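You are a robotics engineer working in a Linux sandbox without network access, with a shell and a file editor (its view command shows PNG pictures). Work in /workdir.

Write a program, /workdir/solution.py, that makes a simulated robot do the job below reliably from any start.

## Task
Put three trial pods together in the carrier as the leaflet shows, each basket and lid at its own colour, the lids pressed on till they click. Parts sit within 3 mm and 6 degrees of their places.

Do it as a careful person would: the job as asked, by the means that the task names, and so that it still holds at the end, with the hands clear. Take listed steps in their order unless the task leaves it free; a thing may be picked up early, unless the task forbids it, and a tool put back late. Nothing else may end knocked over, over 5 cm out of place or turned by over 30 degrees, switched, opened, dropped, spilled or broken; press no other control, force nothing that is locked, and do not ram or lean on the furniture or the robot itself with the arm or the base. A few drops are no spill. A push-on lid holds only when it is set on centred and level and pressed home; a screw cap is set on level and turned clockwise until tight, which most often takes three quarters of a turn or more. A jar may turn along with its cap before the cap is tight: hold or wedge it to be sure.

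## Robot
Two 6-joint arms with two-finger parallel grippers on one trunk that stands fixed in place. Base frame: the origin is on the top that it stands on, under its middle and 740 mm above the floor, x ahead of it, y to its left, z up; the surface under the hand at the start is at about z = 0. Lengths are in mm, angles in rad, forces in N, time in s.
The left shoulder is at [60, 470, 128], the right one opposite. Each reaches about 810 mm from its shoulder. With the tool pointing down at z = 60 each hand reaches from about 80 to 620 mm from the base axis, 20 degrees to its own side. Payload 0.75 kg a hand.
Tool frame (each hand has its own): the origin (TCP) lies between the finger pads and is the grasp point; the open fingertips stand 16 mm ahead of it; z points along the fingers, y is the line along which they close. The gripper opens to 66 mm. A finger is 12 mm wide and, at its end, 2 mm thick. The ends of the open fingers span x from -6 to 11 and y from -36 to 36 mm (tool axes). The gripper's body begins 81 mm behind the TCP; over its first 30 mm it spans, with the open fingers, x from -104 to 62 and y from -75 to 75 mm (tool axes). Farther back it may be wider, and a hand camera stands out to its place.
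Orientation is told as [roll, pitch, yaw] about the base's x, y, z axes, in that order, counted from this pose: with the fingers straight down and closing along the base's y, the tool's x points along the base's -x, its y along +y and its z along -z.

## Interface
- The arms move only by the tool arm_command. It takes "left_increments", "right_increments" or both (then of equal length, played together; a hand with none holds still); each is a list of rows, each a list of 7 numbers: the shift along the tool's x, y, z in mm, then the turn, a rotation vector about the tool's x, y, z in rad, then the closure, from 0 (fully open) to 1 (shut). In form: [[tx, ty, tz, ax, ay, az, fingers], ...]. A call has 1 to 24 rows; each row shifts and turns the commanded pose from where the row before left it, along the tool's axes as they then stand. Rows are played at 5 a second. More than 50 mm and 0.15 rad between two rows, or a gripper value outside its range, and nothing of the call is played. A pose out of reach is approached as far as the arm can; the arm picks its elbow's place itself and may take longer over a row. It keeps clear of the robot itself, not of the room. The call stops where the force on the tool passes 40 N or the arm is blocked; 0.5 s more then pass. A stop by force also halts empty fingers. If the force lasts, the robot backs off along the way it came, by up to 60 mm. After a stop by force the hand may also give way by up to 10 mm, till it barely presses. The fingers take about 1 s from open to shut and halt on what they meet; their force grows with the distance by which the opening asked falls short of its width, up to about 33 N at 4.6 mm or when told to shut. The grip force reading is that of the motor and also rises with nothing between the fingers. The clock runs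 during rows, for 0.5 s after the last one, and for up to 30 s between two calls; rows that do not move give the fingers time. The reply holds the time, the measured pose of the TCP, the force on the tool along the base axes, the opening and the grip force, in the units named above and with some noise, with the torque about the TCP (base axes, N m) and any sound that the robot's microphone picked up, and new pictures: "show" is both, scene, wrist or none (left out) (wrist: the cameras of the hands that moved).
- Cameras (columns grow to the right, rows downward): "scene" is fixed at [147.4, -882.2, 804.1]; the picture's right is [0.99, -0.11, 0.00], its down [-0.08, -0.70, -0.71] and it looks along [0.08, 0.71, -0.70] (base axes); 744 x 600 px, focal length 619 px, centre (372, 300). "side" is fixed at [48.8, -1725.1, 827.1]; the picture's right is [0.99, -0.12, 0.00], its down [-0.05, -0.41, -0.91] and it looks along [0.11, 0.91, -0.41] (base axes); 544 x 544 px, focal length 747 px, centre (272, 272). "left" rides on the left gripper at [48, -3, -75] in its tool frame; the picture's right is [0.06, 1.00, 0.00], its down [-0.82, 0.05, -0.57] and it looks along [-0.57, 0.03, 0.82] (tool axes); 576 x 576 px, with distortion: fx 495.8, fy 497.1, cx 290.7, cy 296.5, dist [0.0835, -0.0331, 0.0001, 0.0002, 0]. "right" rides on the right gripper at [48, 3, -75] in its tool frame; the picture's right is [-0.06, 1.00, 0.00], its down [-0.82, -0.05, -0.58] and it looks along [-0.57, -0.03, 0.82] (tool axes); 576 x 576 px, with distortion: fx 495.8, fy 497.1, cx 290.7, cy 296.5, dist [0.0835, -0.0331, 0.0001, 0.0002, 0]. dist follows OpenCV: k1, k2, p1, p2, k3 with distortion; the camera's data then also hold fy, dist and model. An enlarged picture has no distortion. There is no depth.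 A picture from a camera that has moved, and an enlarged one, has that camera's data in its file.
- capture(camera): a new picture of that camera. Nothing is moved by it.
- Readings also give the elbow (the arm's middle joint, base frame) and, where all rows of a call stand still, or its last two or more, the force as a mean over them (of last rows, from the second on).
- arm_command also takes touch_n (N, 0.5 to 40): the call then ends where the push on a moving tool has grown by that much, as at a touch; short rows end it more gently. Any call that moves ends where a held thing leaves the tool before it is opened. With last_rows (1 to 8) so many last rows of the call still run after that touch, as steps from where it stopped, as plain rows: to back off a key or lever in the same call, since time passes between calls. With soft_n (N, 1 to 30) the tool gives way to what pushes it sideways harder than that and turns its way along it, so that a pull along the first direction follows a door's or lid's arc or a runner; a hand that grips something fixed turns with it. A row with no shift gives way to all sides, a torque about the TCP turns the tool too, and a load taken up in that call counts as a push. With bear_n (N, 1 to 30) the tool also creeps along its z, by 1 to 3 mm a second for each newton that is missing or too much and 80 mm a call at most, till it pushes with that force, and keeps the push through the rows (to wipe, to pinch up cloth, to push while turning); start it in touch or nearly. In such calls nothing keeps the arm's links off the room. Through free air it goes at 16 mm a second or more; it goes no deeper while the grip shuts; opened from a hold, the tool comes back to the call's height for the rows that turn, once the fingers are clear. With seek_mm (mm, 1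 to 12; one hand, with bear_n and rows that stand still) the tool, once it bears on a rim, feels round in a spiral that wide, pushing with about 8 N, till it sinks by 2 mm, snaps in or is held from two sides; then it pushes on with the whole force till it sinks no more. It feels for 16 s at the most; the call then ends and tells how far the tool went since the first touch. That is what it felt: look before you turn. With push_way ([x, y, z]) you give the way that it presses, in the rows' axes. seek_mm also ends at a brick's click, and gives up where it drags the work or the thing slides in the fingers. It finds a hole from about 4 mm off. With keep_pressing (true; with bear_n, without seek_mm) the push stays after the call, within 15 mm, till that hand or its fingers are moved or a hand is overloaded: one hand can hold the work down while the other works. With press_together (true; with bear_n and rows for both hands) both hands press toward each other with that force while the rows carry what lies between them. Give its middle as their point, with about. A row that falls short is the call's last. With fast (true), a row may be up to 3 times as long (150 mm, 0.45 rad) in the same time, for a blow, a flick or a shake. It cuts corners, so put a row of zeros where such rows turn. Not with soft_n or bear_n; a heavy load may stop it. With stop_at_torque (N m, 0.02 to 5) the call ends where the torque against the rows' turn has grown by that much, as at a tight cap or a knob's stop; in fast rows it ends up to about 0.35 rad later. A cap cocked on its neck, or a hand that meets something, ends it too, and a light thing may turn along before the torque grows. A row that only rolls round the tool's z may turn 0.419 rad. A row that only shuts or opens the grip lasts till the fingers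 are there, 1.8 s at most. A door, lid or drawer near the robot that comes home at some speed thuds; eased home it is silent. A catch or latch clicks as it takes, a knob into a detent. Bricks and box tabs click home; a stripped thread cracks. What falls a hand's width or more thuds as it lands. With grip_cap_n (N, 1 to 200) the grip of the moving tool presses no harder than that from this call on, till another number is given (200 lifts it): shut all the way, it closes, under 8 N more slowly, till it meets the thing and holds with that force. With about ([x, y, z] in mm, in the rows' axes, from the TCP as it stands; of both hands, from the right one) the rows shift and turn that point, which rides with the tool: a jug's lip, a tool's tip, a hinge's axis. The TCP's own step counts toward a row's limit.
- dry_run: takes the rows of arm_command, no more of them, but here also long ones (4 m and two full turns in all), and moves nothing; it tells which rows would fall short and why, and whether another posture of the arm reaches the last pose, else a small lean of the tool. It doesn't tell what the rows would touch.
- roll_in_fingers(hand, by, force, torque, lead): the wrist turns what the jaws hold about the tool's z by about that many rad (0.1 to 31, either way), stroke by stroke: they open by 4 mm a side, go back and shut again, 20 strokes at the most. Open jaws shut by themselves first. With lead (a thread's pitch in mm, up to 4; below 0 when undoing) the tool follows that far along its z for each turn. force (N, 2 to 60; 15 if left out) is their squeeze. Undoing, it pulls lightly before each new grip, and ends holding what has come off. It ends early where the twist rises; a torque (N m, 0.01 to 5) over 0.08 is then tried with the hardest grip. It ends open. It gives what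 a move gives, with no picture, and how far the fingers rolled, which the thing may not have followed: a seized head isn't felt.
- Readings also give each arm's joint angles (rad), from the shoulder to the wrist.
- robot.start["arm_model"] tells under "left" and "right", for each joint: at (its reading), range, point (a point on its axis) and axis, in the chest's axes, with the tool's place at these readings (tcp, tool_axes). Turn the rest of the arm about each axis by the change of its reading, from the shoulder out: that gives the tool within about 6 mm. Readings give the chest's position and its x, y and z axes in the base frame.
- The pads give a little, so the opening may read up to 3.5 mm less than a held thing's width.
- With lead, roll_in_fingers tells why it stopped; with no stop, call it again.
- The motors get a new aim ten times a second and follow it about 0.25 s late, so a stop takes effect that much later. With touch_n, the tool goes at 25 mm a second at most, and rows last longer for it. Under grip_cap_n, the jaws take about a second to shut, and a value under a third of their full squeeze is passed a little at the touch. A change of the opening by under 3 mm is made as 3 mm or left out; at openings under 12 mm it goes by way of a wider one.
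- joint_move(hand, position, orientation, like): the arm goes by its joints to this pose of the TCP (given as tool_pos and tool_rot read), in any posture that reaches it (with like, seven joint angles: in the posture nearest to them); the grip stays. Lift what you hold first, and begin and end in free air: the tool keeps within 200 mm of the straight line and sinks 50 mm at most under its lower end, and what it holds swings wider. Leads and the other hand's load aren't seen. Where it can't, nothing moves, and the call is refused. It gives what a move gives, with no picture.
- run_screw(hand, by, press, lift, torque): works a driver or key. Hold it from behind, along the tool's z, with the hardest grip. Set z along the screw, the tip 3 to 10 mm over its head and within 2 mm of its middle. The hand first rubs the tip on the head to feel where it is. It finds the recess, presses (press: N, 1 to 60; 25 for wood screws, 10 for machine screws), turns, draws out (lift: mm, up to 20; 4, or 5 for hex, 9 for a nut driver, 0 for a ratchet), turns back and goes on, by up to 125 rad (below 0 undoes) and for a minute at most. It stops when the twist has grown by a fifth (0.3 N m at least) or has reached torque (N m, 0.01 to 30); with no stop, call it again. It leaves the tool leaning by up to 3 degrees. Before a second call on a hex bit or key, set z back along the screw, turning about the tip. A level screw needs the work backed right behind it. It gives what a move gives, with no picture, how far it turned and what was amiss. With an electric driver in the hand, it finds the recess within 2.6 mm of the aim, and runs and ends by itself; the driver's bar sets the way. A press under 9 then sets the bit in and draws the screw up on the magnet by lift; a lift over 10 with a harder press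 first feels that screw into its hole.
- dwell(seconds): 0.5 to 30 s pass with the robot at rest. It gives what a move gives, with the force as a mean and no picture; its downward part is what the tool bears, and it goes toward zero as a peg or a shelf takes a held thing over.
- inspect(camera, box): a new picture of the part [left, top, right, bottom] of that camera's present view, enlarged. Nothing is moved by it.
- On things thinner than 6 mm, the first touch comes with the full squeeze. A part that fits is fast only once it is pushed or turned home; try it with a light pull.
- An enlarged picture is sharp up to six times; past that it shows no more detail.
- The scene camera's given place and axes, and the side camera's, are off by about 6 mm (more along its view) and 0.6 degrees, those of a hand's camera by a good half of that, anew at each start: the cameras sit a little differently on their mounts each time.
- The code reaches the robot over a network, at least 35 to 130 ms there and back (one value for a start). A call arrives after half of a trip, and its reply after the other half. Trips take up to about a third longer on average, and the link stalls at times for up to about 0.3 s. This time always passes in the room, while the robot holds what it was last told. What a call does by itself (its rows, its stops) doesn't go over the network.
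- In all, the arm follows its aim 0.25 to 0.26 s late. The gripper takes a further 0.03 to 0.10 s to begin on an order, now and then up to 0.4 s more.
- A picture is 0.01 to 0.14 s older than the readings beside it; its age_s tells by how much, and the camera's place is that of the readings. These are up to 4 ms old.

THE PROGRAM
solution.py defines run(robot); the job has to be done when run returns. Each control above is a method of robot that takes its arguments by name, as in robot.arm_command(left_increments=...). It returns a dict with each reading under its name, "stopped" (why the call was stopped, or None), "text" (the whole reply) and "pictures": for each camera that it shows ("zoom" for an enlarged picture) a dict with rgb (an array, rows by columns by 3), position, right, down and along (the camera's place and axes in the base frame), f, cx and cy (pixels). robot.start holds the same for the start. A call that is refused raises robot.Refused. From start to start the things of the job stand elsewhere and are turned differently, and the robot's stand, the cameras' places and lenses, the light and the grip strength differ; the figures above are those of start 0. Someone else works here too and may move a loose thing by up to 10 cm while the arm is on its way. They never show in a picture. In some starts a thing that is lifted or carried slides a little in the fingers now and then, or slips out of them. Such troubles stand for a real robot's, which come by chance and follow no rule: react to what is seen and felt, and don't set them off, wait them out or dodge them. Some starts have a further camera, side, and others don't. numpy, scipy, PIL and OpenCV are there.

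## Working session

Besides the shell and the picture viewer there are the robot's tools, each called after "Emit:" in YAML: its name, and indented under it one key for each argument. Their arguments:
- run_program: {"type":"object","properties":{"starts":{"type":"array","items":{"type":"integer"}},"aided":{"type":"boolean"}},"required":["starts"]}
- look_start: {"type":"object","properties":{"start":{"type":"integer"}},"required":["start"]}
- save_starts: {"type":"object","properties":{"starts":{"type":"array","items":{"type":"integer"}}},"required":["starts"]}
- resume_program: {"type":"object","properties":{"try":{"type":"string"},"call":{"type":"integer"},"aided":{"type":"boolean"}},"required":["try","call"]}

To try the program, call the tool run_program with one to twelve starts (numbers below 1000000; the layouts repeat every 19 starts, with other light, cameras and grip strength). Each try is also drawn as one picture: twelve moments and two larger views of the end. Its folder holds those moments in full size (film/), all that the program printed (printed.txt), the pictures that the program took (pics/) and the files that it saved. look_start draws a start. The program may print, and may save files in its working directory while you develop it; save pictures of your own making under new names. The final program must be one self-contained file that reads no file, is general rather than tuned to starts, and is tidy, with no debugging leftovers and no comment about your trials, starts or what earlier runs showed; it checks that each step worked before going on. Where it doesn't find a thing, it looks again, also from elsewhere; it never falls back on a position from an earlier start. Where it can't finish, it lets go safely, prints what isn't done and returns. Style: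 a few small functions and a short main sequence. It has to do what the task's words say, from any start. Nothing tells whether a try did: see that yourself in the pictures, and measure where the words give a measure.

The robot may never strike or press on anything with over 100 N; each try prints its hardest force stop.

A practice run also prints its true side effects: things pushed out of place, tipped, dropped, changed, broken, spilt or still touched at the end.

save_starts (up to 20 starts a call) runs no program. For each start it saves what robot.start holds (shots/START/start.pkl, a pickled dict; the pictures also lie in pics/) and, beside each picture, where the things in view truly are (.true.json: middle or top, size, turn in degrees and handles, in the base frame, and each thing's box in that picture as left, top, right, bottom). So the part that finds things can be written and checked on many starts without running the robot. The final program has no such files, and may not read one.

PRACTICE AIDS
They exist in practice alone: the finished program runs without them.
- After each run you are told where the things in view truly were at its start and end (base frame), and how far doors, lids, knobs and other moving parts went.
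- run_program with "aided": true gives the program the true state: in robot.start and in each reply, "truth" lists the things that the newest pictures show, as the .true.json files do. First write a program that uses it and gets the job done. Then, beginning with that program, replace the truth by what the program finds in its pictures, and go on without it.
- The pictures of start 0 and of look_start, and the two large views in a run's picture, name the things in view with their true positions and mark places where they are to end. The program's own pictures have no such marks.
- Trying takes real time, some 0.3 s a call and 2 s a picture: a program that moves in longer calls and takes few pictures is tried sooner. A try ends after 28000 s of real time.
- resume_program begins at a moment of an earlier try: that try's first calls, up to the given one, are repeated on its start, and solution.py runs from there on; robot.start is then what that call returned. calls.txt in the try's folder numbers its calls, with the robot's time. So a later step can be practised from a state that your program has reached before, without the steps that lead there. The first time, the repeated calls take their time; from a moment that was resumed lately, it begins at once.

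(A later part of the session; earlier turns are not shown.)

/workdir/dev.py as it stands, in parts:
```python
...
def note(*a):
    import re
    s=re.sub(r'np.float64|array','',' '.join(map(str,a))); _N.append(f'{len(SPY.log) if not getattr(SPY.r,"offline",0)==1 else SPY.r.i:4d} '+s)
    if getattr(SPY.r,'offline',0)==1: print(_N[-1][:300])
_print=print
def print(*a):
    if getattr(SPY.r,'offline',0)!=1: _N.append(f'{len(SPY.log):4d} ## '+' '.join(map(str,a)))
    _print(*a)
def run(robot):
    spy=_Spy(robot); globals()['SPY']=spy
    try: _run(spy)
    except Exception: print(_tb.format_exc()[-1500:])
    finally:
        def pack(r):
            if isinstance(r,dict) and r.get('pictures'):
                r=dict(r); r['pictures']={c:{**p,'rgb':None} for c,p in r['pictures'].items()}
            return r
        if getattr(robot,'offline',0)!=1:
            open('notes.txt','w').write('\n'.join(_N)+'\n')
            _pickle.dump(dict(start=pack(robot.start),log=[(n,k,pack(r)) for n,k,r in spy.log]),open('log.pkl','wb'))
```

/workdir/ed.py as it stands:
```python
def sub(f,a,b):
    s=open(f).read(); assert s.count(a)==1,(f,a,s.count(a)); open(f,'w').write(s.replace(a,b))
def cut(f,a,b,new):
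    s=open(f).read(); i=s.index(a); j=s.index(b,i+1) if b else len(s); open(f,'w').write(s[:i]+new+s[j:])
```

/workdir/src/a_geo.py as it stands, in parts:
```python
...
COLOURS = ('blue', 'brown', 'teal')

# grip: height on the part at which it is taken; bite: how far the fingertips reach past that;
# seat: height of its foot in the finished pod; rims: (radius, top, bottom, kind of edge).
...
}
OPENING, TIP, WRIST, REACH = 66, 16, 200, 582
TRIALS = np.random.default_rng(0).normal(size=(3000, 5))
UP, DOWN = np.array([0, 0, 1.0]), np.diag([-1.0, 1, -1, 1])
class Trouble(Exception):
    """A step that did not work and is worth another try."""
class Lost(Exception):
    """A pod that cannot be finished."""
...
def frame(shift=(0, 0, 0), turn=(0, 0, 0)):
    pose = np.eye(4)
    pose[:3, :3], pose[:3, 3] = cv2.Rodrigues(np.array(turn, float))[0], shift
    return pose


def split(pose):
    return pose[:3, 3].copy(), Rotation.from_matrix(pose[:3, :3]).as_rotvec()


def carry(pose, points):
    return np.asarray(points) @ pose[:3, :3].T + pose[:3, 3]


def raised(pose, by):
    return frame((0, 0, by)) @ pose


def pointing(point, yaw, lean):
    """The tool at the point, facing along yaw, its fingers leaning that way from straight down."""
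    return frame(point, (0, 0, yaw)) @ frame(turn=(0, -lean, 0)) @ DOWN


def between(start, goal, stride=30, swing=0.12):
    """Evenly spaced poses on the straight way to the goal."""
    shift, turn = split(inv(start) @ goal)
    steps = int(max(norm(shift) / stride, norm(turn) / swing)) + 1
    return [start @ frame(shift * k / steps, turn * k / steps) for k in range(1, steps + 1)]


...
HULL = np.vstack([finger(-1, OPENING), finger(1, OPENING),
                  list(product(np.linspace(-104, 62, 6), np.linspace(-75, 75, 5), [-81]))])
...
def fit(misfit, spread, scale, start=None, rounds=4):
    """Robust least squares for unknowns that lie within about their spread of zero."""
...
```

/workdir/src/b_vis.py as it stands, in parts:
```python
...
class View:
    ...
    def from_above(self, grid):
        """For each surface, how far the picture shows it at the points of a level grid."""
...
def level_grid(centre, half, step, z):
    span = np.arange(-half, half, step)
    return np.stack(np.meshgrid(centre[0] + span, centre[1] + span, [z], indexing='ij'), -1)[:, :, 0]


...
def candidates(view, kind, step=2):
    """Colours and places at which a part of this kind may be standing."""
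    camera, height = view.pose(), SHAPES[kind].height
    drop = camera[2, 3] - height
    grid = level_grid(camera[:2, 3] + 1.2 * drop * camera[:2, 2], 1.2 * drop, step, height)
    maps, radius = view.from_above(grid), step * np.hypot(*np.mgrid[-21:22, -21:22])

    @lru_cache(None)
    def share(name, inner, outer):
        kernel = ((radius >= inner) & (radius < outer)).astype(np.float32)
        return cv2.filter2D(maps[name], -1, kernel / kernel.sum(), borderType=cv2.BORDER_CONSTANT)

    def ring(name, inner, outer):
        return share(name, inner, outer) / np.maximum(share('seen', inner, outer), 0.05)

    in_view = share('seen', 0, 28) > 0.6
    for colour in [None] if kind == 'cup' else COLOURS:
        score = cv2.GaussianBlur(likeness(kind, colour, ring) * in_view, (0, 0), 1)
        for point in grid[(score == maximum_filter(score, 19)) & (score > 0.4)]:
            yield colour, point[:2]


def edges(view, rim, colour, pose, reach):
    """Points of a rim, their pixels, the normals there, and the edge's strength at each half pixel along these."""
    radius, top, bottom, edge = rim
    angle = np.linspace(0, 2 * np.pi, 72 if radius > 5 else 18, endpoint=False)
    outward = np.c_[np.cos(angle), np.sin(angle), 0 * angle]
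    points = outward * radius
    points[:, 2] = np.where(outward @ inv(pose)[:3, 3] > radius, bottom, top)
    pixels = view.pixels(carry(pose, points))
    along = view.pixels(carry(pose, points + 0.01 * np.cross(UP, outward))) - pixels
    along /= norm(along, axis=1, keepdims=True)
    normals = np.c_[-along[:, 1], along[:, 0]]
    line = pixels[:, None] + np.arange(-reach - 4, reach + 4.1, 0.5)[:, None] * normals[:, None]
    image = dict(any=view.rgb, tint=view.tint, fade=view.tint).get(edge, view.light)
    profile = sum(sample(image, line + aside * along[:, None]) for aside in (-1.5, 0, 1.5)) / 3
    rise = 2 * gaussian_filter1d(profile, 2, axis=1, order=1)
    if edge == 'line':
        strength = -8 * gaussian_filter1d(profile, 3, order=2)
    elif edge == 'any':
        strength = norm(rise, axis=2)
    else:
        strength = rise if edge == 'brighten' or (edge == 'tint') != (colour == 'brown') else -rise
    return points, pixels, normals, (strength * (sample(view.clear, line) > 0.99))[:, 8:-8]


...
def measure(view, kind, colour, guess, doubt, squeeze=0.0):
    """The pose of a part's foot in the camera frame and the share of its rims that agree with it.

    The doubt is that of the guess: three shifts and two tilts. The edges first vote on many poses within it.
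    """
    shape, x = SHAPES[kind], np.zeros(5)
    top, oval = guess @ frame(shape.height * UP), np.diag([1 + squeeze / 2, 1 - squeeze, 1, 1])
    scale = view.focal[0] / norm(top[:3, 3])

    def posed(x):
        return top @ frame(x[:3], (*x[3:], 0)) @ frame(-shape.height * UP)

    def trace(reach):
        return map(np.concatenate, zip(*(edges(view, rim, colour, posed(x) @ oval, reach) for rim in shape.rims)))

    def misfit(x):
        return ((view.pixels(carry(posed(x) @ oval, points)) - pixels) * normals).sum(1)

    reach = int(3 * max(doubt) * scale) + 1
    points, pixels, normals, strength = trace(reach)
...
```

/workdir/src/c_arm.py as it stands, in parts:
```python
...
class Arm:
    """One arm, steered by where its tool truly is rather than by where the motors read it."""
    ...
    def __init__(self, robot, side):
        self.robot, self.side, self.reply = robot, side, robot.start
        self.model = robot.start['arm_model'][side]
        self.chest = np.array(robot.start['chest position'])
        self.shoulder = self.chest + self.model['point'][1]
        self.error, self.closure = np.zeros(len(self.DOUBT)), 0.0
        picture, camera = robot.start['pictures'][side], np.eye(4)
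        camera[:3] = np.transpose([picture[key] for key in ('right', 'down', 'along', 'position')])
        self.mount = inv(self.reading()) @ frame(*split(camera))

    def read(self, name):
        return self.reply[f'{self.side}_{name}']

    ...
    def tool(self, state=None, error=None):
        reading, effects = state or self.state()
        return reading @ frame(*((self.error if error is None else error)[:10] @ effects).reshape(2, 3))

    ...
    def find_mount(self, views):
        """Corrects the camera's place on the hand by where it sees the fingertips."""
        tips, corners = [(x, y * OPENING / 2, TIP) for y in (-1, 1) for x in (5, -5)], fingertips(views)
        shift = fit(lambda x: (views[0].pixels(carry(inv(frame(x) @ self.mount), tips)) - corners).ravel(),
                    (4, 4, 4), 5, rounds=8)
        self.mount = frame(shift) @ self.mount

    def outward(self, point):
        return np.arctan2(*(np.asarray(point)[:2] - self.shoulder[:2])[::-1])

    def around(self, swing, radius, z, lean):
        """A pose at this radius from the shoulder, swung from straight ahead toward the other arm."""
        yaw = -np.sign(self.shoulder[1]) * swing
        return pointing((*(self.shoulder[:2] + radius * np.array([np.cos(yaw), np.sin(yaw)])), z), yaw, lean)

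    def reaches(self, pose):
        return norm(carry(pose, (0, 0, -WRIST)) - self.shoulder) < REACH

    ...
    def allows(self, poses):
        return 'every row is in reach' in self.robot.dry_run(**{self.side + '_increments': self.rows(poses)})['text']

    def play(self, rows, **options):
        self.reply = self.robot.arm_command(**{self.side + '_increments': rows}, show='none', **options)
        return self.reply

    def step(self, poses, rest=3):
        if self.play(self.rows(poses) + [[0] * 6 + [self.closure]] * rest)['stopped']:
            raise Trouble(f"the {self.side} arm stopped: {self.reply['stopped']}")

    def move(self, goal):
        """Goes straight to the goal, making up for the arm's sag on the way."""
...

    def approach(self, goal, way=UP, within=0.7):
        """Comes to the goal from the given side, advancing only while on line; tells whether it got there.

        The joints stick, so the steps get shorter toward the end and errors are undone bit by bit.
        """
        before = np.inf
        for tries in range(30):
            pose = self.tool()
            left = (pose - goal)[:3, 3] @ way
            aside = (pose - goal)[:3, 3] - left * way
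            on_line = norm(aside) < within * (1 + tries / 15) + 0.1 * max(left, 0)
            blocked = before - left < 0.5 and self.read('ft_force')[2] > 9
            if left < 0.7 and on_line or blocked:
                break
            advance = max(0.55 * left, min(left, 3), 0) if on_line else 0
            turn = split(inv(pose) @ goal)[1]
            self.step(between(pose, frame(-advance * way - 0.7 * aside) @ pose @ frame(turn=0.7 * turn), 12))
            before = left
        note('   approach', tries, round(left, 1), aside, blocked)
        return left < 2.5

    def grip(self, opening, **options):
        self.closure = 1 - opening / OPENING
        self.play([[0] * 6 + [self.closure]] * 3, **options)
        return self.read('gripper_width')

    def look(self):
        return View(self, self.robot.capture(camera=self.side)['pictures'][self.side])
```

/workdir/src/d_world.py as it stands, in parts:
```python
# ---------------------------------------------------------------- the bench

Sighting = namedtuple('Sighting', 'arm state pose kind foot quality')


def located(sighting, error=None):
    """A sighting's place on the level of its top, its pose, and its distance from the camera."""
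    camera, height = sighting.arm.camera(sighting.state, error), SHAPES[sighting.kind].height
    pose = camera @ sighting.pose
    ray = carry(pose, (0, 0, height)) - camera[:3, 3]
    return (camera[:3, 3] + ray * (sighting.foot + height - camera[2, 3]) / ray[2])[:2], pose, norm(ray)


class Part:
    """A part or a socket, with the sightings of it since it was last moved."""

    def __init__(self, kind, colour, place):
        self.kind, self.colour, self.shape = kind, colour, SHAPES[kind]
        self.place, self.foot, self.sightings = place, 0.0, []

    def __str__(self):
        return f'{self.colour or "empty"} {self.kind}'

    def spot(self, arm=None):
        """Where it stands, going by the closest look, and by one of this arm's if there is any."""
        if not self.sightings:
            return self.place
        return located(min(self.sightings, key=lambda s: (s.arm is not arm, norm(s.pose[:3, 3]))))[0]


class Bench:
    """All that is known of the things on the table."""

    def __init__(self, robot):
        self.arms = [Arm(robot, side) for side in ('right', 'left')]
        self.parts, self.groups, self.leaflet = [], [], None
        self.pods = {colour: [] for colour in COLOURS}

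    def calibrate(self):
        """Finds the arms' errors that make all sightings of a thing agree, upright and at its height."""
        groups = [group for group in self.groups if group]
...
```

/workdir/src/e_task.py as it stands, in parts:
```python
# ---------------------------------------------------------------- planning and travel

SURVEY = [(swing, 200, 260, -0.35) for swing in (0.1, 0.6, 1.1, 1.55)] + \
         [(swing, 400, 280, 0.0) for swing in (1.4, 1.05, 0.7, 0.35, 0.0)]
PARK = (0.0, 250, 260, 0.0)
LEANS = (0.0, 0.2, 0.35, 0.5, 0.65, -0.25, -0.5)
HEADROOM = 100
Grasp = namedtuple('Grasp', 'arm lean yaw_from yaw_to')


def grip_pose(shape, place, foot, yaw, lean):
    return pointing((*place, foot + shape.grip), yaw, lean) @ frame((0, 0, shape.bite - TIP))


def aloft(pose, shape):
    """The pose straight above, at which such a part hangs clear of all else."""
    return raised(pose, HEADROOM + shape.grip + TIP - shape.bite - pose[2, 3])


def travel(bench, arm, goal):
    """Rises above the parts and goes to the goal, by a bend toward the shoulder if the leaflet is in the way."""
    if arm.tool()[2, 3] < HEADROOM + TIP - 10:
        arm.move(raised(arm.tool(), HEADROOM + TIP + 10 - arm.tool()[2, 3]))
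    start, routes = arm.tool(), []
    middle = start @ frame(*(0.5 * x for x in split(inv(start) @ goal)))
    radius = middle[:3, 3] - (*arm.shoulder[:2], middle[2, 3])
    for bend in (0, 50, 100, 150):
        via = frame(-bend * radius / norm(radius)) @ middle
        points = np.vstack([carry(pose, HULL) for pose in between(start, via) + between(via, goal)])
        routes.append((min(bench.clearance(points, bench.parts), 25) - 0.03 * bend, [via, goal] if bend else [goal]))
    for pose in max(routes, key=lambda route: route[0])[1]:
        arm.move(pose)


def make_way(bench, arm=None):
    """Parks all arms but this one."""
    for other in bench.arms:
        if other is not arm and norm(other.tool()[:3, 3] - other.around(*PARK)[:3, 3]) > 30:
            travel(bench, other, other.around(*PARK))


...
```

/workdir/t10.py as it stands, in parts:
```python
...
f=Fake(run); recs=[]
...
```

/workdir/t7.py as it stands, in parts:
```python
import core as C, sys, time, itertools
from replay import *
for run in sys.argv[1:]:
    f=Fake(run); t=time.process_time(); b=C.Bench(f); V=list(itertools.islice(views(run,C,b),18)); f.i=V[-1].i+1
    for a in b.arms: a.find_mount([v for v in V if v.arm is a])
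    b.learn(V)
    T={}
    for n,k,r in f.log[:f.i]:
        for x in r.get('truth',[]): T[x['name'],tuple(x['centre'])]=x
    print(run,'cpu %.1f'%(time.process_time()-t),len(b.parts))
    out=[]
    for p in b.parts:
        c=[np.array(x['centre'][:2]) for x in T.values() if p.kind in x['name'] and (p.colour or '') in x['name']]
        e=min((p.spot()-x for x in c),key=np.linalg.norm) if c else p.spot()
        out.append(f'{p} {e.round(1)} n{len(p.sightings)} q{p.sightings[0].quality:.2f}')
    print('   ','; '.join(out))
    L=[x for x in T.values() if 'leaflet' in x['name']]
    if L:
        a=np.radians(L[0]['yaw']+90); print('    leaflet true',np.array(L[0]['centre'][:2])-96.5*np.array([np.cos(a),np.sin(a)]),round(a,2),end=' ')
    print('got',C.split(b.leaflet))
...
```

```bash
cd /workdir && python - <<'E'
from ed import *
cut('src/a_geo.py',"# grip: height on","OPENING, TIP","""# A part's own frame lies in the middle of its top. grip: how far below the top it is taken; bite: how far the
# fingertips reach past that; seat: the height of its top in the finished pod; squeeze: how oval the grip makes it;
# rims: (radius, depth of the far outline, depth of the near outline, kind of edge).
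Shape = namedtuple('Shape', 'radius height grip bite seat squeeze rims')
SHAPES = {
    'socket': Shape(32, 34, 0, 0, 34, 0, [(31.7, 0.4, 25.7, 'fade'), (20.3, 2.1, 2.1, 'brighten')]),
    'cup': Shape(25, 45, 1, 10, 59, 0.026, [(25.15, 0, 0.5, 'any'), (21.2, 0, 0, 'brighten')]),
    'basket': Shape(24, 41, 4, 4.5, 68, 0, [(23.5, 0.6, 9, 'fade'), (20, 0, 0, 'tint')]),
    'lid': Shape(28, 16, 6, 6, 71.5, 0, [(22.5, 0, 0, 'line'), (27.3, 1.3, 15.3, 'fade'), (2.95, 0, 0, 'line')]),
}
""")
sub('src/b_vis.py',"radius, top, bottom, edge = rim","radius, far, near, edge = rim")
sub('src/b_vis.py',"np.where(outward @ inv(pose)[:3, 3] > radius, bottom, top)","-np.where(outward @ inv(pose)[:3, 3] > radius, near, far)")
sub('src/b_vis.py',"The pose of a part's foot in the camera frame","A part's pose in the camera frame")
cut('src/b_vis.py',"    shape, x = SHAPES[kind], np.zeros(5)","    def trace(","""    shape, x = SHAPES[kind], np.zeros(5)
    scale, oval = view.focal[0] / norm(guess[:3, 3]), np.diag([1 + squeeze / 2, 1 - squeeze, 1, 1])

    def posed(x):
        return guess @ frame(x[:3], (*x[3:], 0))

""")
cut('src/c_arm.py',"    def play(self","    def step(",'''    def play(self, rows, **options):
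        self.reply = self.robot.arm_command(**{self.side + '_increments': rows}, show='none', **options)
        self.clicks += any(sound in str(self.reply.get('heard')) for sound in ('snap', 'click'))
        return self.reply

''')
sub('src/c_arm.py',"self.error, self.closure = np.zeros(len(self.DOUBT)), 0.0","self.error, self.closure, self.clicks = np.zeros(len(self.DOUBT)), 0.0, 0")
cut('src/c_arm.py',"    def approach(self","    def grip(",'''    def approach(self, goal, way=UP, within=0.7, steer=0.7):
        """Comes to the goal from the given side, advancing only while on line; returns how far short it ends.

        The joints stick, so the steps get shorter toward the end and errors are undone bit by bit.
        It ends early at a touch: where the push grows beyond the friction felt on the way.
        """
        friction, expected = max(2, self.read('ft_force')[2]), -np.inf
        for tries in range(30):
            pose, push = self.tool(), self.read('ft_force')[2]
            left = (pose - goal)[:3, 3] @ way
            aside = (pose - goal)[:3, 3] - left * way
            on_line = norm(aside) < within * (1 + tries / 15) + 0.1 * max(left, 0)
            if left < expected:
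                friction = max(friction, push)
            if left < 0.7 and on_line or push > friction + 3.5:
                break
            advance = max(0.55 * left, min(left, 3), 0) if on_line else 0
            turn = split(inv(pose) @ goal)[1]
            self.step(between(pose, frame(-advance * way - steer * aside) @ pose @ frame(turn=steer * turn), 12))
            expected = left - 0.85 * advance if advance > 2 else -np.inf
        note('   approach', tries, 'left', round(left, 1), aside, 'push', push, friction)
        return left

''')
open('src/d_world.py','w').write('''# ---------------------------------------------------------------- the bench

Sighting = namedtuple('Sighting', 'arm state pose kind level quality')


def located(sighting, error=None):
    """Where the line of sight to a part's top meets its level, the part's pose, and its distance from the camera."""
    camera = sighting.arm.camera(sighting.state, error)
    pose = camera @ sighting.pose
    ray = (pose - camera)[:3, 3]
    return camera[:3, 3] + ray * (sighting.level - camera[2, 3]) / ray[2], pose, norm(ray)


def sight(view, kind, colour, top, doubt=(4, 4, 3, 0.02, 0.02)):
    """A sighting of such a part with its top at about this point, or None."""
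    pose, quality = measure(view, kind, colour, inv(view.pose()) @ frame(top), doubt)
    sighting = Sighting(view.arm, view.state, pose, kind, top[2], quality)
    _, pose, distance = located(sighting)
    if quality > (0.45 if kind == 'socket' else 0.65) and abs(pose[2, 3] - top[2]) < 2 * doubt[2] + 0.015 * distance:
        return sighting


def discover(view, doubt=(4, 4, 5, 0.02, 0.02)):
    """The colour and a sighting of each part that the view shows standing on the table."""
    found = ((colour, sight(view, kind, colour, top, doubt)) for kind in SHAPES for colour, top in candidates(view, kind))
    return [(colour, sighting) for colour, sighting in found if sighting]


def apart(a, b):
    return norm((a - b)[:2])


class Part:
    """A part or a socket, with the sightings of it since it was last moved."""

    def __init__(self, kind, colour):
        self.kind, self.colour, self.shape = kind, colour, SHAPES[kind]
        self.place, self.sightings = None, []

    def __str__(self):
        return f'{self.colour or "empty"} {self.kind}'

    def top(self, arm=None):
        """The middle of its top, going by the closest look, and by one of this arm's if there is any."""
        if not self.sightings:
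            return self.place
        return located(min(self.sightings, key=lambda s: (s.arm is not arm, norm(s.pose[:3, 3]))))[0]


class Bench:
    """All that is known of the things on the table."""

    def __init__(self, robot):
        self.arms = [Arm(robot, side) for side in ('right', 'left')]
        self.parts, self.groups, self.leaflet, self.missed = [], [], None, np.zeros(3)
        self.pods = {colour: [] for colour in COLOURS}

    def calibrate(self):
        """Finds the arms' errors that make all sightings of a thing agree, upright and at its level."""
        groups = [group for group in self.groups if group]

        def misfit(x):
            errors, out = dict(zip(self.arms, x.reshape(2, -1))), []
            for group in groups:
                tops, poses, ranges = map(np.array, zip(*(located(s, errors[s.arm]) for s in group)))
                noise = (0.15 + 0.0012 * ranges) * (2.5 if group[0].kind == 'socket' else 1)
                scatter = tops - np.average(tops, 0, noise ** -2)
                out.append(np.c_[scatter[:, :2], (poses[:, 2, 3] - tops[:, 2]) / 3, poses[:, :2, 2] * 20] / noise[:, None])
            return np.concatenate(out).ravel()

        x = np.concatenate([arm.error for arm in self.arms])
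        for scale in (2,) if x.any() else (30, 10, 4, 2, 2):
            x = fit(misfit, np.tile(Arm.DOUBT, 2), scale, x, rounds=1)
        for arm, error in zip(self.arms, x.reshape(2, -1)):
            arm.error = error

    def gather(self, found, gap=8):
        """Takes like sightings within the gap for one part; of unlike ones that overlap, the better counts."""
        for colour, sighting in sorted(found, key=lambda f: ((f[0], f[1].kind) == ('brown', 'basket'), -f[1].quality)):
            top = located(sighting)[0]
            near = [part for part in self.parts if apart(part.top(), top) < 45]
            if not near:
                near = [Part(sighting.kind, colour)]
                self.parts += near
                self.moved(near[0], top)
            if (near[0].kind, near[0].colour) == (sighting.kind, colour) and norm(near[0].top() - top) < gap:
                near[0].sightings.append(sighting)

    def learn(self, views):
        """Makes a first map from views of the whole table, which also tell each arm's errors."""
        found = [find for view in views for find in discover(view, (4, 4, 12, 0.02, 0.02))]
        for gap in (45, 8):
            self.parts, self.groups = [], []
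            self.gather(found, gap)
            self.calibrate()
        self.find_leaflet(views)

    def loose(self, kind, colour):
        """The known parts that would serve for this place in a pod, from right to left."""
        built = sum(self.pods.values(), [])
        return sorted((part for part in self.parts if part.kind == kind and part.colour in (colour, None)
                       and part not in built), key=lambda part: part.top()[1])

    def moved(self, part, top):
        part.place, part.sightings = top, []
        self.groups.append(part.sightings)

    def check(self, view, part):
        """Looks for a part about where it should be, notes what was seen, and returns its pose or None."""
        top = part.top(view.arm)
        sighting = sight(view, part.kind, part.colour, top) or sight(view, part.kind, part.colour, top, (6, 6, 7, 0.2, 0.2))
        if sighting is None:
            return None
        place, pose, _ = located(sighting)
        if abs(pose[2, 3] - top[2]) > 4 and part.kind != 'socket' or norm(pose[:2, 2]) > 0.1:
            self.moved(part, pose[:3, 3])
        else:
            if apart(place, top) > 4:
                self.moved(part, place)
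            part.sightings.append(sighting)
            self.calibrate()
        return pose

    def find_leaflet(self, views, step=5):
        """Finds the middle of the leaflet's front edge: it hides the table, which shows on three sides of it."""
        grid = level_grid((500, 0), 600, step, 0)
        maps = [view.from_above(grid) for view in views]
        table, seen = (np.max([m[name] for m in maps], 0) for name in ('table', 'seen'))
        best, (x, y) = 1.5, step * np.mgrid[-55:56, -55:56]
        for yaw in np.arange(-0.6, 0.6, 0.02):
            deep, aside = x * np.cos(yaw) + y * np.sin(yaw), abs(y * np.cos(yaw) - x * np.sin(yaw))
            zones = ((seen - 3 * table, (deep > 0) & (deep < 100) & (aside < 210)),
                     (table, (deep > -20) & (deep <= 0) & (aside < 210)),
                     (table, (deep > 0) & (deep < 60) & (aside >= 210) & (aside < 240)))
            score = sum(cv2.filter2D(sign, -1, zone / zone.sum()) for sign, zone in zones) * (grid[..., 0] > 250)
            if score.max() > best:
                best, self.leaflet = score.max(), frame(grid.reshape(-1, 3)[score.argmax()], (0, 0, yaw))

    def clearance(self, points, but=()):
        """About how near these points come to the leaflet, the carrier or any other part."""
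        gaps = [100]
        if self.leaflet is not None:
            deep, aside, z = carry(inv(self.leaflet), points).T
            gaps.append(np.maximum.reduce([abs(aside) - 210, 0.45 * z - 0.89 * deep, z - 265]).min())
        for part in self.parts:
            x, y, z = (points - part.top()).T
            if part.kind == 'socket':
                gaps.append(np.maximum.reduce([abs(x + 12) - 65, abs(y) - 55, points[:, 2] - 8]).min())
            if part not in but:
                gaps.append(np.maximum(np.hypot(x, y) - part.shape.radius, z).min())
        return min(gaps)


''')
sub('src/b_vis.py',"yield colour, point[:2]","yield colour, point")
sub('src/b_vis.py',"Colours and places at which a part of this kind may be standing.","Colours and tops of what may be parts of this kind, standing on the table.")
open('src/e_task.py','w').write('''# ---------------------------------------------------------------- planning and travel

SURVEY = [(swing, 200, 260, -0.35) for swing in (0.1, 0.6, 1.1, 1.55)] + \\
         [(swing, 400, 280, 0.0) for swing in (1.4, 1.05, 0.7, 0.35, 0.0)]
PARK = (0.0, 250, 260, 0.0)
LEANS = (0.0, 0.2, 0.35, 0.5, 0.65, -0.25, -0.5)
HEADROOM = 100
Grasp = namedtuple('Grasp', 'arm lean yaw_from yaw_to')


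def grip_pose(part, top, yaw, lean):
    """The tool's pose when it holds the part with its top at that point."""
    return pointing(top - part.shape.grip * UP, yaw, lean) @ frame((0, 0, part.shape.bite - TIP))


def aloft(part, top, yaw, lean):
    """The tool's pose straight above, at which the part hangs clear of all else."""
    return grip_pose(part, np.array([*top[:2], HEADROOM + part.shape.height]), yaw, lean)


def travel(bench, arm, goal):
    """Rises above the parts and goes to the goal, by a bend toward the shoulder if the leaflet is in the way."""
    if arm.tool()[2, 3] < HEADROOM + TIP - 10:
        arm.move(raised(arm.tool(), HEADROOM + TIP + 10 - arm.tool()[2, 3]))
    start, routes = arm.tool(), []
    middle = start @ frame(*(0.5 * x for x in split(inv(start) @ goal)))
    radius = middle[:3, 3] - (*arm.shoulder[:2], middle[2, 3])
    for bend in (0, 50, 100, 150):
        via = frame(-bend * radius / norm(radius)) @ middle
        points = np.vstack([carry(pose, HULL) for pose in between(start, via) + between(via, goal)])
        routes.append((min(bench.clearance(points, bench.parts), 25) - 0.03 * bend, [via, goal] if bend else [goal]))
    for pose in max(routes, key=lambda route: route[0])[1]:
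        arm.move(pose)


def make_way(bench, arm=None):
    """Parks all arms but this one."""
    for other in bench.arms:
        if other is not arm and norm(other.tool()[:3, 3] - other.around(*PARK)[:3, 3]) > 30:
            travel(bench, other, other.around(*PARK))


def yaws(bench, arm, part, top, lean, but):
    """(cost, yaw) for the ways in which this arm reaches the part with its top there, best first."""
    ways = []
    for turn in np.linspace(-1.5, 1.5, 11):
        yaw = arm.outward(top) + turn
        if arm.reaches(aloft(part, top, yaw, lean)):
            gap = bench.clearance(carry(grip_pose(part, top, yaw, lean), HULL), but)
            ways.append((abs(turn) * (1 + 4 * abs(lean)) + 0.03 * max(20 - gap, 0) ** 2, yaw))
    return sorted(ways)


def plan(bench, part, target):
    """The handiest grasp with which one arm can bring the part's top to the target, or None."""
    ends, options = (part.top(), target), []
    but = [other for other in bench.parts if min(apart(other.top(), end) for end in ends) < 20]
    for arm, lean in product(bench.arms, LEANS):
        here, there = (yaws(bench, arm, part, end, lean, but) for end in ends)
        options += [(3 * abs(lean) + a[0] + b[0], Grasp(arm, lean, a[1], b[1])) for a, b in product(here[:5], there[:3])]

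    @lru_cache(None)
    def allowed(arm, end, yaw, lean):
        make_way(bench, arm)
        return arm.allows([pose(part, ends[end], yaw, lean) for pose in (aloft, grip_pose)])

    for cost, grasp in sorted(options, key=lambda option: option[0]):
        if allowed(grasp.arm, 0, grasp.yaw_from, grasp.lean) and allowed(grasp.arm, 1, grasp.yaw_to, grasp.lean):
            note('plan', part, part.top(), '->', target, grasp.arm.side, 'lean', grasp.lean, 'turns', np.array([grasp.yaw_from - grasp.arm.outward(part.top()), grasp.yaw_to - grasp.arm.outward(target)]), 'cost', round(cost, 1), 'dry', allowed.cache_info().misses)
            return grasp


def free_spot(bench, part):
    """Where the part's top will be on a clear place of the table that both arms reach well."""
    ring = 45 * np.array([(np.cos(a), np.sin(a), 0) for a in np.arange(0, 6.2, 0.4)])
    spots = level_grid((280, 0), 180, 20, 0).reshape(-1, 3)
    return min(spots, key=lambda spot: max(norm(spot - arm.shoulder) for arm in bench.arms) + 2 * max(180 - spot[0], 0)
               + 10 * max(30 - bench.clearance(spot + ring, [part]), 0)) + part.shape.height * UP


# ---------------------------------------------------------------- looking

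def survey(bench):
    """Looks over the whole table with both hands."""
    views = []
    for arm in bench.arms:
        make_way(bench, arm)
        for station in SURVEY:
            arm.move(arm.around(*station))
            views.append(arm.look())
        arm.find_mount(views[-len(SURVEY):])
    bench.learn(views)
    note('survey', [(str(p), p.top()[:2].round().tolist()) for p in bench.parts], bench.leaflet is not None and split(bench.leaflet))


def find(bench, kind, colour):
    """The loose parts of this kind and colour; looks for any that is missing, first where one was last missed."""
    wanted = sum(len(pod) < 2 for pod in bench.pods.values()) if kind == 'cup' else 1
    stations = [(arm, arm.around(*station)) for arm, station in product(bench.arms, SURVEY)]
    for arm, pose in sorted(stations, key=lambda s: apart(carry(s[1], (-60, 0, 250)), bench.missed)):
        if len(bench.loose(kind, colour)) >= wanted:
            break
        make_way(bench, arm)
        travel(bench, arm, pose)
        bench.gather(discover(arm.look()))
        note('  search', arm.side, pose[:2, 3], [(str(p), p.top()) for p in bench.loose(kind, colour)])
    if not bench.loose(kind, colour):
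        raise Lost(f'no {kind} is to be found for the {colour} pod')
    return bench.loose(kind, colour)


def examine(bench, arm, part, yaw, lean, back=70):
    """A close look at the part from that far behind its grip: its pose, or None if it is not there."""
    arm.move(grip_pose(part, part.top(arm), yaw, lean) @ frame((0, 0, -back)))
    pose = bench.check(arm.look(), part)
    note('  look', part, back, pose is not None and (part.top(arm), pose[2, 3].round(1), np.degrees(pose[:2, 2]), part.sightings and round(part.sightings[-1].quality, 2)))
    return pose


def in_hand(arm, part, expected):
    """The pose of the held part in the tool frame."""
    view = arm.look()
    camera = inv(arm.tool()) @ view.pose()
    (pose, quality) = max((measure(view, part.kind, part.colour, inv(camera) @ expected, doubt, part.shape.squeeze)
                           for doubt in ((1.5, 1, 1.5, 0.02, 0.03), (4, 1.5, 4, 0.04, 0.2))), key=lambda found: found[1])
    note('  held', split(inv(expected) @ camera @ pose)[0], np.degrees(split(inv(expected) @ camera @ pose)[1]), round(quality, 2), view.opening)
    if quality < 0.5:
        raise Trouble(f'the {part} is not seen in the hand')
    return camera @ pose


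# ---------------------------------------------------------------- handling

def holds(arm, part):
    return arm.closure == 1 and abs(arm.read('gripper_width') + 2.5 - 2 * part.shape.radius) < 5


def take(bench, part, grasp):
    arm, lean, yaw, _ = grasp
    travel(bench, arm, aloft(part, part.top(arm), yaw, lean))
    for back in (70, 30):
        if examine(bench, arm, part, yaw, lean, back) is None:
            raise Trouble(f'the {part} is not where it was')
    goal = grip_pose(part, part.top(arm), yaw, lean)
    if arm.approach(goal, -goal[:3, 2], 1.2) > 2.5:
        raise Trouble(f'the fingers do not get round the {part}')
    arm.grip(0, grip_cap_n=15 if part.shape.squeeze else 200)
    note('  grip', arm.read('gripper_width'))
    if not holds(arm, part):
        raise Trouble(f'the {part} is not between the fingers')
    arm.move(aloft(part, part.top(arm), yaw, lean))


def put(bench, part, grasp, target):
    """Lines the held part up over what it goes on, lowers it till it rests, and lets go."""
    arm, lean, _, yaw = grasp
    held = inv(grip_pose(part, np.zeros(3), 0, lean))
    below = max([0] + [other.top()[2] for other in bench.parts if other is not part and apart(other.top(), target) < 20])

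    def goal(level):
        return frame((*target[:2], level), (0, 0, yaw)) @ inv(held)

    for _ in range(3):
        travel(bench, arm, aloft(part, target, yaw, lean))
        for foot, within in ((below + 8, 1.2), (min(below, SHAPES['cup'].seat) + 2, 0.6)):
            held = in_hand(arm, part, held)
            arm.approach(goal(foot + part.shape.height), within=within)
        if arm.approach(goal(target[2] - 2), within=np.inf, steer=0) < 6:
            break
    arm.grip(OPENING)
    bench.moved(part, target)
    arm.move(raised(arm.tool(), 35))


def handle(bench, part, grasp, target):
    """Moves the part's top to the target, and returns its pose as then seen; after a mishap its place is unknown."""
    arm = grasp.arm
    try:
        take(bench, part, grasp)
        put(bench, part, grasp, target)
        pose = examine(bench, arm, part, grasp.yaw_to, grasp.lean)
        if pose is None:
            raise Trouble(f'the {part} does not stand where it was put')
        return pose
    except Trouble:
        bench.parts.remove(part)
        bench.missed = arm.tool()[:3, 3]
        arm.grip(OPENING)
        raise


def press(bench, lid, grasp):
    """Presses on the lid's middle with the fingertips, harder and harder, till it clicks."""
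    arm, lean, _, yaw = grasp
    arm.grip(24, grip_cap_n=200)
    goal = pointing(lid.top(arm) + 2 * UP, yaw, lean) @ frame((5 * np.sign(lean), 0, -TIP))
    arm.approach(goal, within=1)
    way = arm.tool()[:3, :3].T @ pointing((0, 0, 0), arm.outward(lid.top(arm)), -0.3)[:3, 2]
    clicks = arm.clicks
    for force in (10, 17, 23, 29):
        arm.play([[0] * 6 + [arm.closure]] * 15, bear_n=force, push_way=way.tolist())
        note('  press', force, (arm.tool() - goal)[:3, 3], arm.read('mean force'), arm.reply.get('heard'), arm.reply['stopped'])
        if arm.clicks > clicks:
            break
    arm.move(raised(goal, 35))
    arm.grip(OPENING)
    examine(bench, arm, lid, yaw, lean)
    if arm.clicks == clicks:
        raise Trouble(f'the {lid} does not click')


def bring(bench, parts, base):
    """Seats one of the parts on the base, by way of the table if no one arm reaches both."""
    def seat(arm=None):
        return np.array([*base.top(arm)[:2], parts[0].shape.seat])

    for part in parts:
        grasp = plan(bench, part, seat())
        if grasp:
            break
    else:
        part, spot = parts[0], free_spot(bench, parts[0])
        grasp = plan(bench, part, spot)
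        if grasp:
            handle(bench, part, grasp, spot)
            grasp = plan(bench, part, seat())
        if not grasp:
            raise Lost(f'the {part} is out of reach')
    arm = grasp.arm
    if not any(s.arm is arm and norm(s.pose[:3, 3]) < 220 for s in base.sightings):
        travel(bench, arm, aloft(part, seat(arm), grasp.yaw_to, grasp.lean))
        examine(bench, arm, base, grasp.yaw_to, grasp.lean, 90 if base.kind == 'socket' else 70)
    pose = handle(bench, part, grasp, seat(arm))
    if norm(part.top(arm) - seat(arm)) > 3.5 or norm(pose[:2, 2]) > 0.08:
        raise Trouble(f'the {part} is not seated')
    return part, grasp


def add(bench, kind, colour):
    """Adds the next part to the pod of this colour."""
    pod = bench.pods[colour]
    if not pod:
        pod += find(bench, 'socket', colour)[:1]
    for _ in range(4):
        try:
            part, grasp = bring(bench, find(bench, kind, colour), pod[-1])
            if kind == 'lid':
                press(bench, part, grasp)
            pod.append(part)
            return
        except Trouble as trouble:
            print(f'{trouble}; trying again')
    raise Lost(f'the {kind} of the {colour} pod is not in place')


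def run(robot):
    bench = Bench(robot)
    survey(bench)
    colours = list(COLOURS)
    for kind, colour in product(('cup', 'basket', 'lid'), COLOURS):
        try:
            if colour in colours:
                add(bench, kind, colour)
        except Lost as reason:
            print(f'Not done: {reason}')
            colours.remove(colour)
    make_way(bench)
    print('All three pods are together.' if len(colours) == 3 else 'Not all done.')


''')
sub('t7.py',"p.spot()-x","p.top()[:2]-x"); sub('t7.py',"else p.spot()","else p.top()[:2]")
sub('dev.py',"    _print(*a)","    _print(*a)\n    _T.append(a)\n    if len(_T)==LIMIT: raise RuntimeError('enough')")
sub('dev.py',"_N=[]","_N=[]; _T=[]; LIMIT=3")
sub('dev.py',"except Exception: print(_tb.format_exc()[-1500:])","except Exception: _print(_tb.format_exc()[-600:])")
E
./build.sh && time python t7.py runs/016_start0 2>&1 | cut -c1-450; python t10.py runs/016_start0 70 | cut -c1-200 | tail -30
```

```text
runs/016_start0 cpu 14.8 12
    blue basket [-4.4  1.2] n1 q1.00; blue lid [-5.8  0.2] n4 q1.00; empty cup [-6.   0.5] n5 q1.00; empty cup [-6.5  0.1] n3 q0.97; teal basket [-6.1  2.3] n1 q0.97; empty cup [-7.8  1. ] n2 q0.97; brown lid [-5.8  0. ] n4 q0.95; teal lid [-4.7  0.7] n3 q0.95; teal socket [403.9  -9.3] n2 q0.88; blue socket [ 403.7 -188.9] n5 q0.87; brown socket [403.6 -99.3] n2 q0.81; brown basket [-5.1  2.9] n1 q0.79
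    leaflet true [ 525.37 -139.35] 0.24 got (array([ 520., -140.,    0.]), array([0.  , 0.  , 0.24]))
    right [-0.07  0.01  0.    0.26  1.36  0.24  0.51] [3.97 0.41 1.15] [0.02 0.03 0.03] [ 45.87   1.68 -75.71]
    left [-0.67  0.2   0.    0.24  1.74  0.91 -0.72] [ 5.57 -1.41 -0.43] [-0.   -0.05 -0.02] [ 46.61  -8.31 -75.7 ]
  42 survey [('blue basket', [290.0, -341.0]), ('empty cup', [331.0, 174.0]), ('blue lid', [221.0, -101.0]), ('empty cup', [243.0, 83.0]), ('empty cup', [507.0, 259.0]), ('teal basket', [414.0, -405.0
  45 plan empty cup [242.7  83.3  45. ] -> [ 403.7 -189.    59. ] right lean 0.35 turns [0. 0.] cost 1.0 dry 2
diverged at 48 arm_command
12.241941928863525
real	0m10.916s
user	0m15.295s
sys	0m0.268s
```

Emit:
run_program:
  starts: [0,1,2]
  aided: true

```text
start 0: the program ran to its end; ended at 676 s after 472 calls; force stops 0; side effects: none; picture: runs/017_start0/film.png
truly, at the start (base frame, mm): empty pod cup middle [249.0, 83.0, 22.0], turned -6.0 degrees; teal filter basket middle [420.0, -407.0, 21.0], turned 126.0 degrees; empty pod cup middle [337.0, 173.0, 22.0], turned -41.0 degrees; brown filter basket middle [392.0, -541.0, 21.0], turned -172.0 degrees; empty pod cup middle [515.0, 258.0, 22.0], turned 177.0 degrees; blue filter basket middle [294.0, -342.0, 21.0], turned 45.0 degrees; teal pod lid middle [129.0, -118.0, 8.0], turned 9.0 degrees; brown pod lid middle [245.0, -17.0, 8.0], turned 9.0 degrees; blue pod lid middle [227.0, -101.0, 8.0], turned 156.0 degrees; pod leaflet middle [619.0, -116.0, 133.0], turned -76.0 degrees
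truly, at the end (base frame, mm): empty pod cup middle [410.0, -190.0, 36.0], turned -33.0 degrees; teal filter basket middle [410.0, -9.0, 47.0], turned 153.0 degrees; empty pod cup middle [410.0, -100.0, 36.0], turned -57.0 degrees; brown filter basket middle [410.0, -100.0, 47.0], turned -127.0 degrees; empty pod cup middle [411.0, -10.0, 36.0], turned 151.0 degrees; blue filter basket middle [409.0, -189.0, 47.0], turned 56.0 degrees; teal pod lid middle [411.0, -10.0, 62.0], turned -19.0 degrees; brown pod lid middle [410.0, -100.0, 62.0], turned -5.0 degrees; blue pod lid middle [410.0, -190.0, 62.0], turned 129.0 degrees
All three pods are together.

start 1: the program ran to its end; ended at 771 s after 552 calls; force stops 0; side effects: none; picture: runs/017_start1/film.png
truly, at the start (base frame, mm): empty pod cup middle [239.0, 222.0, 22.0], turned 174.0 degrees; teal filter basket middle [411.0, -319.0, 21.0], turned 152.0 degrees; empty pod cup middle [376.0, 228.0, 22.0], turned 161.0 degrees; brown filter basket middle [304.0, -319.0, 21.0], turned 20.0 degrees; empty pod cup middle [410.0, 105.0, 22.0], turned -154.0 degrees; blue filter basket middle [158.0, -338.0, 21.0], turned -88.0 degrees; teal pod lid middle [117.0, -221.0, 8.0], turned 126.0 degrees; brown pod lid middle [131.0, 97.0, 8.0], turned 35.0 degrees; blue pod lid middle [112.0, -67.0, 8.0], turned 55.0 degrees; pod leaflet middle [568.0, -55.0, 133.0], turned -89.0 degrees
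truly, at the end (base frame, mm): empty pod cup middle [310.0, -100.0, 36.0], turned 155.0 degrees; teal filter basket middle [309.0, -10.0, 47.0], turned -167.0 degrees; empty pod cup middle [310.0, -10.0, 36.0], turned 141.0 degrees; brown filter basket middle [311.0, -100.0, 47.0], turned 34.0 degrees; empty pod cup middle [310.0, -190.0, 36.0], turned -153.0 degrees; blue filter basket middle [310.0, -191.0, 47.0], turned -91.0 degrees; teal pod lid middle [310.0, -10.0, 62.0], turned 113.0 degrees; brown pod lid middle [310.0, -100.0, 62.0], turned 5.0 degrees; blue pod lid middle [310.0, -190.0, 62.0], turned 18.0 degrees
the empty cup is not where it was; trying again
the blue lid is not seated; trying again
All three pods are together.
Traceback (most recent call last):
  File "solution.py", line 849, in run
    try: _run(spy)
         ~~~~^^^^^
  File "solution.py", line 818, in run
    print('All three pods are together.' if len(colours) == 3 else 'Not all done.')
    ~~~~~^^^^^^^^^^^^^^^^^^^^^^^^^^^^^^^^^^^^^^^^^^^^^^^^^^^^^^^^^^^^^^^^^^^^^^^^^^
  File "solution.py", line 846, in print
    if len(_T)==LIMIT: raise RuntimeError('enough')
                       ^^^^^^^^^^^^^^^^^^^^^^^^^^^^
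RuntimeError: enough

start 2: the program ran to its end; ended at 587 s after 427 calls; force stops 0; side effects: none; picture: runs/017_start2/film.png
truly, at the start (base frame, mm): empty pod cup middle [381.0, 102.0, 22.0], turned -149.0 degrees; teal filter basket middle [481.0, -219.0, 21.0], turned 138.0 degrees; empty pod cup middle [432.0, 224.0, 22.0], turned 52.0 degrees; brown filter basket middle [433.0, -324.0, 21.0], turned -77.0 degrees; empty pod cup middle [208.0, 131.0, 22.0], turned -81.0 degrees; blue filter basket middle [292.0, -351.0, 21.0], turned 56.0 degrees; teal pod lid middle [161.0, -119.0, 8.0], turned -20.0 degrees; brown pod lid middle [247.0, 36.0, 8.0], turned 10.0 degrees; blue pod lid middle [263.0, -54.0, 8.0], turned -18.0 degrees; pod leaflet middle [661.0, -180.0, 133.0], turned -90.0 degrees
truly, at the end (base frame, mm): empty pod cup middle [410.0, -190.0, 36.0], turned -173.0 degrees; teal filter basket middle [409.0, -11.0, 47.0], turned 179.0 degrees; empty pod cup middle [410.0, -10.0, 36.0], turned 29.0 degrees; brown filter basket middle [410.0, -100.0, 47.0], turned -59.0 degrees; empty pod cup middle [410.0, -100.0, 36.0], turned -112.0 degrees; blue filter basket middle [409.0, -190.0, 47.0], turned 78.0 degrees; teal pod lid middle [161.0, -119.0, 8.0], turned -20.0 degrees; brown pod lid middle [247.0, 36.0, 8.0], turned 10.0 degrees; blue pod lid middle [410.0, -190.0, 63.0], turned -43.0 degrees; pod leaflet middle [661.0, -180.0, 133.0], turned -90.0 degrees
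the blue basket is not where it was; trying again
the blue lid does not click; trying again
the blue lid does not click; trying again
h>.Trouble: the blue lid does not click

During handling of the above exception, another exception occurred:

Traceback (most recent call last):
  File "solution.py", line 849, in run
    try: _run(spy)
         ~~~~^^^^^
  File "solution.py", line 813, in run
    add(bench, kind, colour)
    ~~~^^^^^^^^^^^^^^^^^^^^^
  File "solution.py", line 802, in add
    print(f'{trouble}; trying again')
    ~~~~~^^^^^^^^^^^^^^^^^^^^^^^^^^^^
  File "solution.py", line 846, in print
    if len(_T)==LIMIT: raise RuntimeError('enough')
                       ^^^^^^^^^^^^^^^^^^^^^^^^^^^^
RuntimeError: enough
```

```bash
cd /workdir; grep -v "approach" runs/017_start0/notes.txt | cut -c1-170 | tail -n +2
```

```text
  45 plan empty cup [242.2  83.1  45. ] -> [ 403. -189.   59.] right lean 0.35 turns [0. 0.] cost 1.0 dry 2
  49   look blue socket 90 (([ 403.3, -188.9,   34. ]), (31.7), ([ 1.1, -0.2]), (0.82))
  54   look empty cup 70 (([242. ,  83.2,  45. ]), (45.8), ([ 0.6, -0.5]), (0.92))
  57   look empty cup 30 (([242. ,  83.2,  45. ]), (45.4), ([ 0.5, -0.7]), (0.84))
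  66   grip 45.6
  71   held [1.8 0.5 2.2] [ 1.7  0.1 -0. ] 0.79 45.6
  78   held [ 0.  0. -0.] [ 0.1 -0.  -0. ] 0.8 45.6
  93   look empty cup 70 (([ 403.1, -189.3,   59. ]), (56.2), ([ 0.3, -0.3]), (0.89))
  97 plan empty cup [330.2 173.5  45. ] -> [403.4 -99.3  59. ] left lean 0.65 turns [0. 0.] cost 2.0 dry 2
 103   look brown socket 90 (([403.1, -99.4,  34. ]), (31.9), ([ 1.2, -0.9]), (0.72))
 107   look empty cup 70 (([330.6, 173.6,  45. ]), (43.0), ([ 0.5, -0.3]), (0.93))
 109   look empty cup 30 (([330.7, 173.7,  45. ]), (43.1), ([ 0.5, -0.3]), (0.83))
 116   grip 47.7
 120   held [ 1.7 -0.  -1.8] [ 0.2  0.4 -0. ] 0.76 47.7
 127   held [ 0.8 -0.2 -0.2] [ 0.3  0.3 -0. ] 0.65 47.7
 143   look empty cup 70 (([ 404. , -100.3,   59. ]), (58.4), ([ 0.5, -0.3]), (0.89))
 145 plan empty cup [507.6 258.3  45. ] -> [403.5 -10.7  59. ] left lean 0.35 turns [0. 0.] cost 1.0 dry 2
 149   look teal socket 90 (([403.7, -11. ,  34. ]), (33.7), ([ 0.3, -0.9]), (0.78))
 153   look empty cup 70 (([508.3, 257.6,  45. ]), (43.8), ([ 0.5, -0.2]), (0.94))
 155   look empty cup 30 (([508.5, 257.5,  45. ]), (43.7), ([ 0.4, -0.2]), (0.88))
 160   grip 47.5
 165   held [ 0.7 -0.1 -1.9] [-0.1  1.  -0. ] 0.8 47.5
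 169   held [ 0.1  0.  -0.1] [-0.  -0.1  0. ] 0.79 47.5
 184   look empty cup 70 (([404.8, -10.4,  59. ]), (59.3), ([ 0.5, -0.1]), (0.92))
 189 plan blue basket [ 288.6 -341.7   41. ] -> [ 403.  -190.4   68. ] right lean 0.0 turns [0. 0.] cost 0.0 dry 2
 192   look blue basket 70 (([ 288.8, -341.5,   41. ]), (39.5), ([0.8, 0.3]), (1.0))
 194   look blue basket 30 (([ 288.7, -341.5,   41. ]), (39.4), ([0.9, 0.5]), (1.0))
 199   grip 44.8
 203   held [ 0.5  0.1 -0.1] [0.2 1.  0. ] 1.0 44.8
 208   held [-0. -0.  0.] [-0.  0.  0.] 0.99 44.8
 220   look blue basket 70 (([ 402.8, -190.5,   68. ]), (65.7), ([ 0.1, -0.1]), (0.97))
 222 plan brown basket [ 386.2 -538.7   41. ] -> [ 404.5 -100.2   68. ] right lean 0.0 turns [0. 0.] cost 0.0 dry 2
 226   look empty cup 70 (([404.1, -99.7,  59. ]), (58.0), ([ 0.4, -0.4]), (1.0))
 231   look brown basket 70 (([ 386.8, -538.7,   41. ]), (39.7), ([0.6, 0.4]), (0.95))
 233   look brown basket 30 (([ 386.7, -538.8,   41. ]), (39.7), ([0.9, 0.4]), (0.99))
 238   grip 45.1
 243   held [ 0.6  0.2 -0.4] [-0.4  0.7 -0. ] 0.99 45.1
 247   held [-0. -0.  0.] [ 0. -0. -0.] 0.98 45.1
 263   look brown basket 70 (([405.3, -98.9,  68. ]), (67.4), ([0.7, 0. ]), (0.93))
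 265 plan teal basket [ 414.  -405.3   41. ] -> [404.9  -9.9  68. ] right lean 0.2 turns [0. 0.] cost 0.6 dry 2
 270   look empty cup 70 (([404.6,  -9.7,  59. ]), (58.6), ([ 0.6, -0.3]), (1.0))
 275   look teal basket 70 (([ 414.1, -405.9,   41. ]), (39.3), ([0.9, 0.4]), (0.98))
 277   look teal basket 30 (([ 414.2, -405.7,   41. ]), (39.4), ([0.8, 0.2]), (1.0))
 285   grip 46.1
 290   held [1.2 0.4 0.3] [-0.2  0.8  0. ] 0.99 46.1
 294   held [-0.2 -0.  -0.1] [ 0.  -0.3 -0. ] 0.99 45.1
 316   look teal basket 70 (([404.5,  -8.9,  68. ]), (67.7), ([0.8, 0.1]), (0.98))
 318 plan blue lid [ 221.4 -101.7   16. ] -> [ 403.6 -190.6   71.5] right lean 0.0 turns [0. 0.] cost 0.0 dry 2
 322   look blue lid 70 (([ 221.8, -101. ,   16. ]), (17.5), ([0.6, 0.1]), (0.96))
 324   look blue lid 30 (([ 222. , -100.7,   16. ]), (17.3), ([0.8, 0.1]), (0.99))
 329   grip 54.4
 334   held [-1.1  0.4  1.2] [ 0.3 -0.4  0. ] 0.86 54.4
 340   held [ 0. -0. -0.] [0.1 0.  0. ] 0.89 54.4
 352   look blue lid 70 (([ 404.8, -189.5,   71.5]), (71.0), ([0.7, 0.4]), (0.96))
 360   press 10 [ 0.1 -0.7 -4. ] [0.46, 0.17, 11.43] None None
 361   press 17 [-0.1 -1.2 -4.7] [1.02, 0.59, 18.0] None None
 362   press 23 [-0.4 -1.4 -5.2] [-0.49, -0.48, 25.18] snap None
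 368   look blue lid 70 (([ 404.8, -189.5,   71.5]), (69.8), ([0.7, 0.3]), (0.97))
 370 plan brown lid [239.6 -17.7  16. ] -> [405.6 -98.9  71.5] right lean 0.0 turns [0. 0.] cost 0.0 dry 2
 374   look brown lid 70 (([240. , -17.1,  16. ]), (17.9), ([ 0.9, -0.2]), (0.93))
 376   look brown lid 30 (([240.1, -17. ,  16. ]), (17.5), ([ 0.7, -0.2]), (0.98))
 381   grip 53.8
 386   held [0.1 0.2 3.1] [ 0.7 -0.5 -0. ] 0.86 53.8
 392   held [ 0.1  0.  -0.2] [-0.1 -0.4 -0. ] 0.89 53.8
 406   look brown lid 70 (([ 405.3, -100.1,   71.5]), (71.3), ([ 0.7, -0.1]), (0.93))
 414   press 10 [ 0.2  0.4 -3.4] [1.08, 1.61, 11.37] None None
 415   press 17 [-0.6  0.2 -4.8] [1.97, 2.67, 17.75] snap None
 420   look brown lid 70 (([ 404.8, -100.3,   71.5]), (70.2), ([ 0.7, -0.1]), (0.94))
 422 plan teal lid [ 125.1 -117.5   16. ] -> [404.4  -8.9  71.5] right lean 0.2 turns [0. 0.] cost 0.6 dry 2
 426   look teal lid 70 (([ 124.5, -117.6,   16. ]), (17.3), ([ 1. , -0.2]), (0.99))
 428   look teal lid 30 (([ 124.6, -117.5,   16. ]), (17.5), ([ 0.8, -0.3]), (1.0))
 433   grip 54.4
 437   held [-0.9  0.2  2.3] [ 0.9 -0.8  0. ] 0.98 54.4
 443   held [ 0. -0. -0.] [ 0.1 -0.  -0. ] 0.96 54.4
 455   look teal lid 70 (([404.2,  -9.8,  71.5]), (71.7), ([ 0.7, -0.2]), (0.88))
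 462   press 10 [ 0.2  0.3 -1.6] [2.47, 3.64, 11.32] None None
 463   press 17 [-0.6 -0.5 -3.6] [1.92, 2.92, 16.75] snap None
 469   look teal lid 70 (([404.2,  -9.8,  71.5]), (70.0), ([ 0.7, -0.2]), (0.93))
 472 ## All three pods are together.
```

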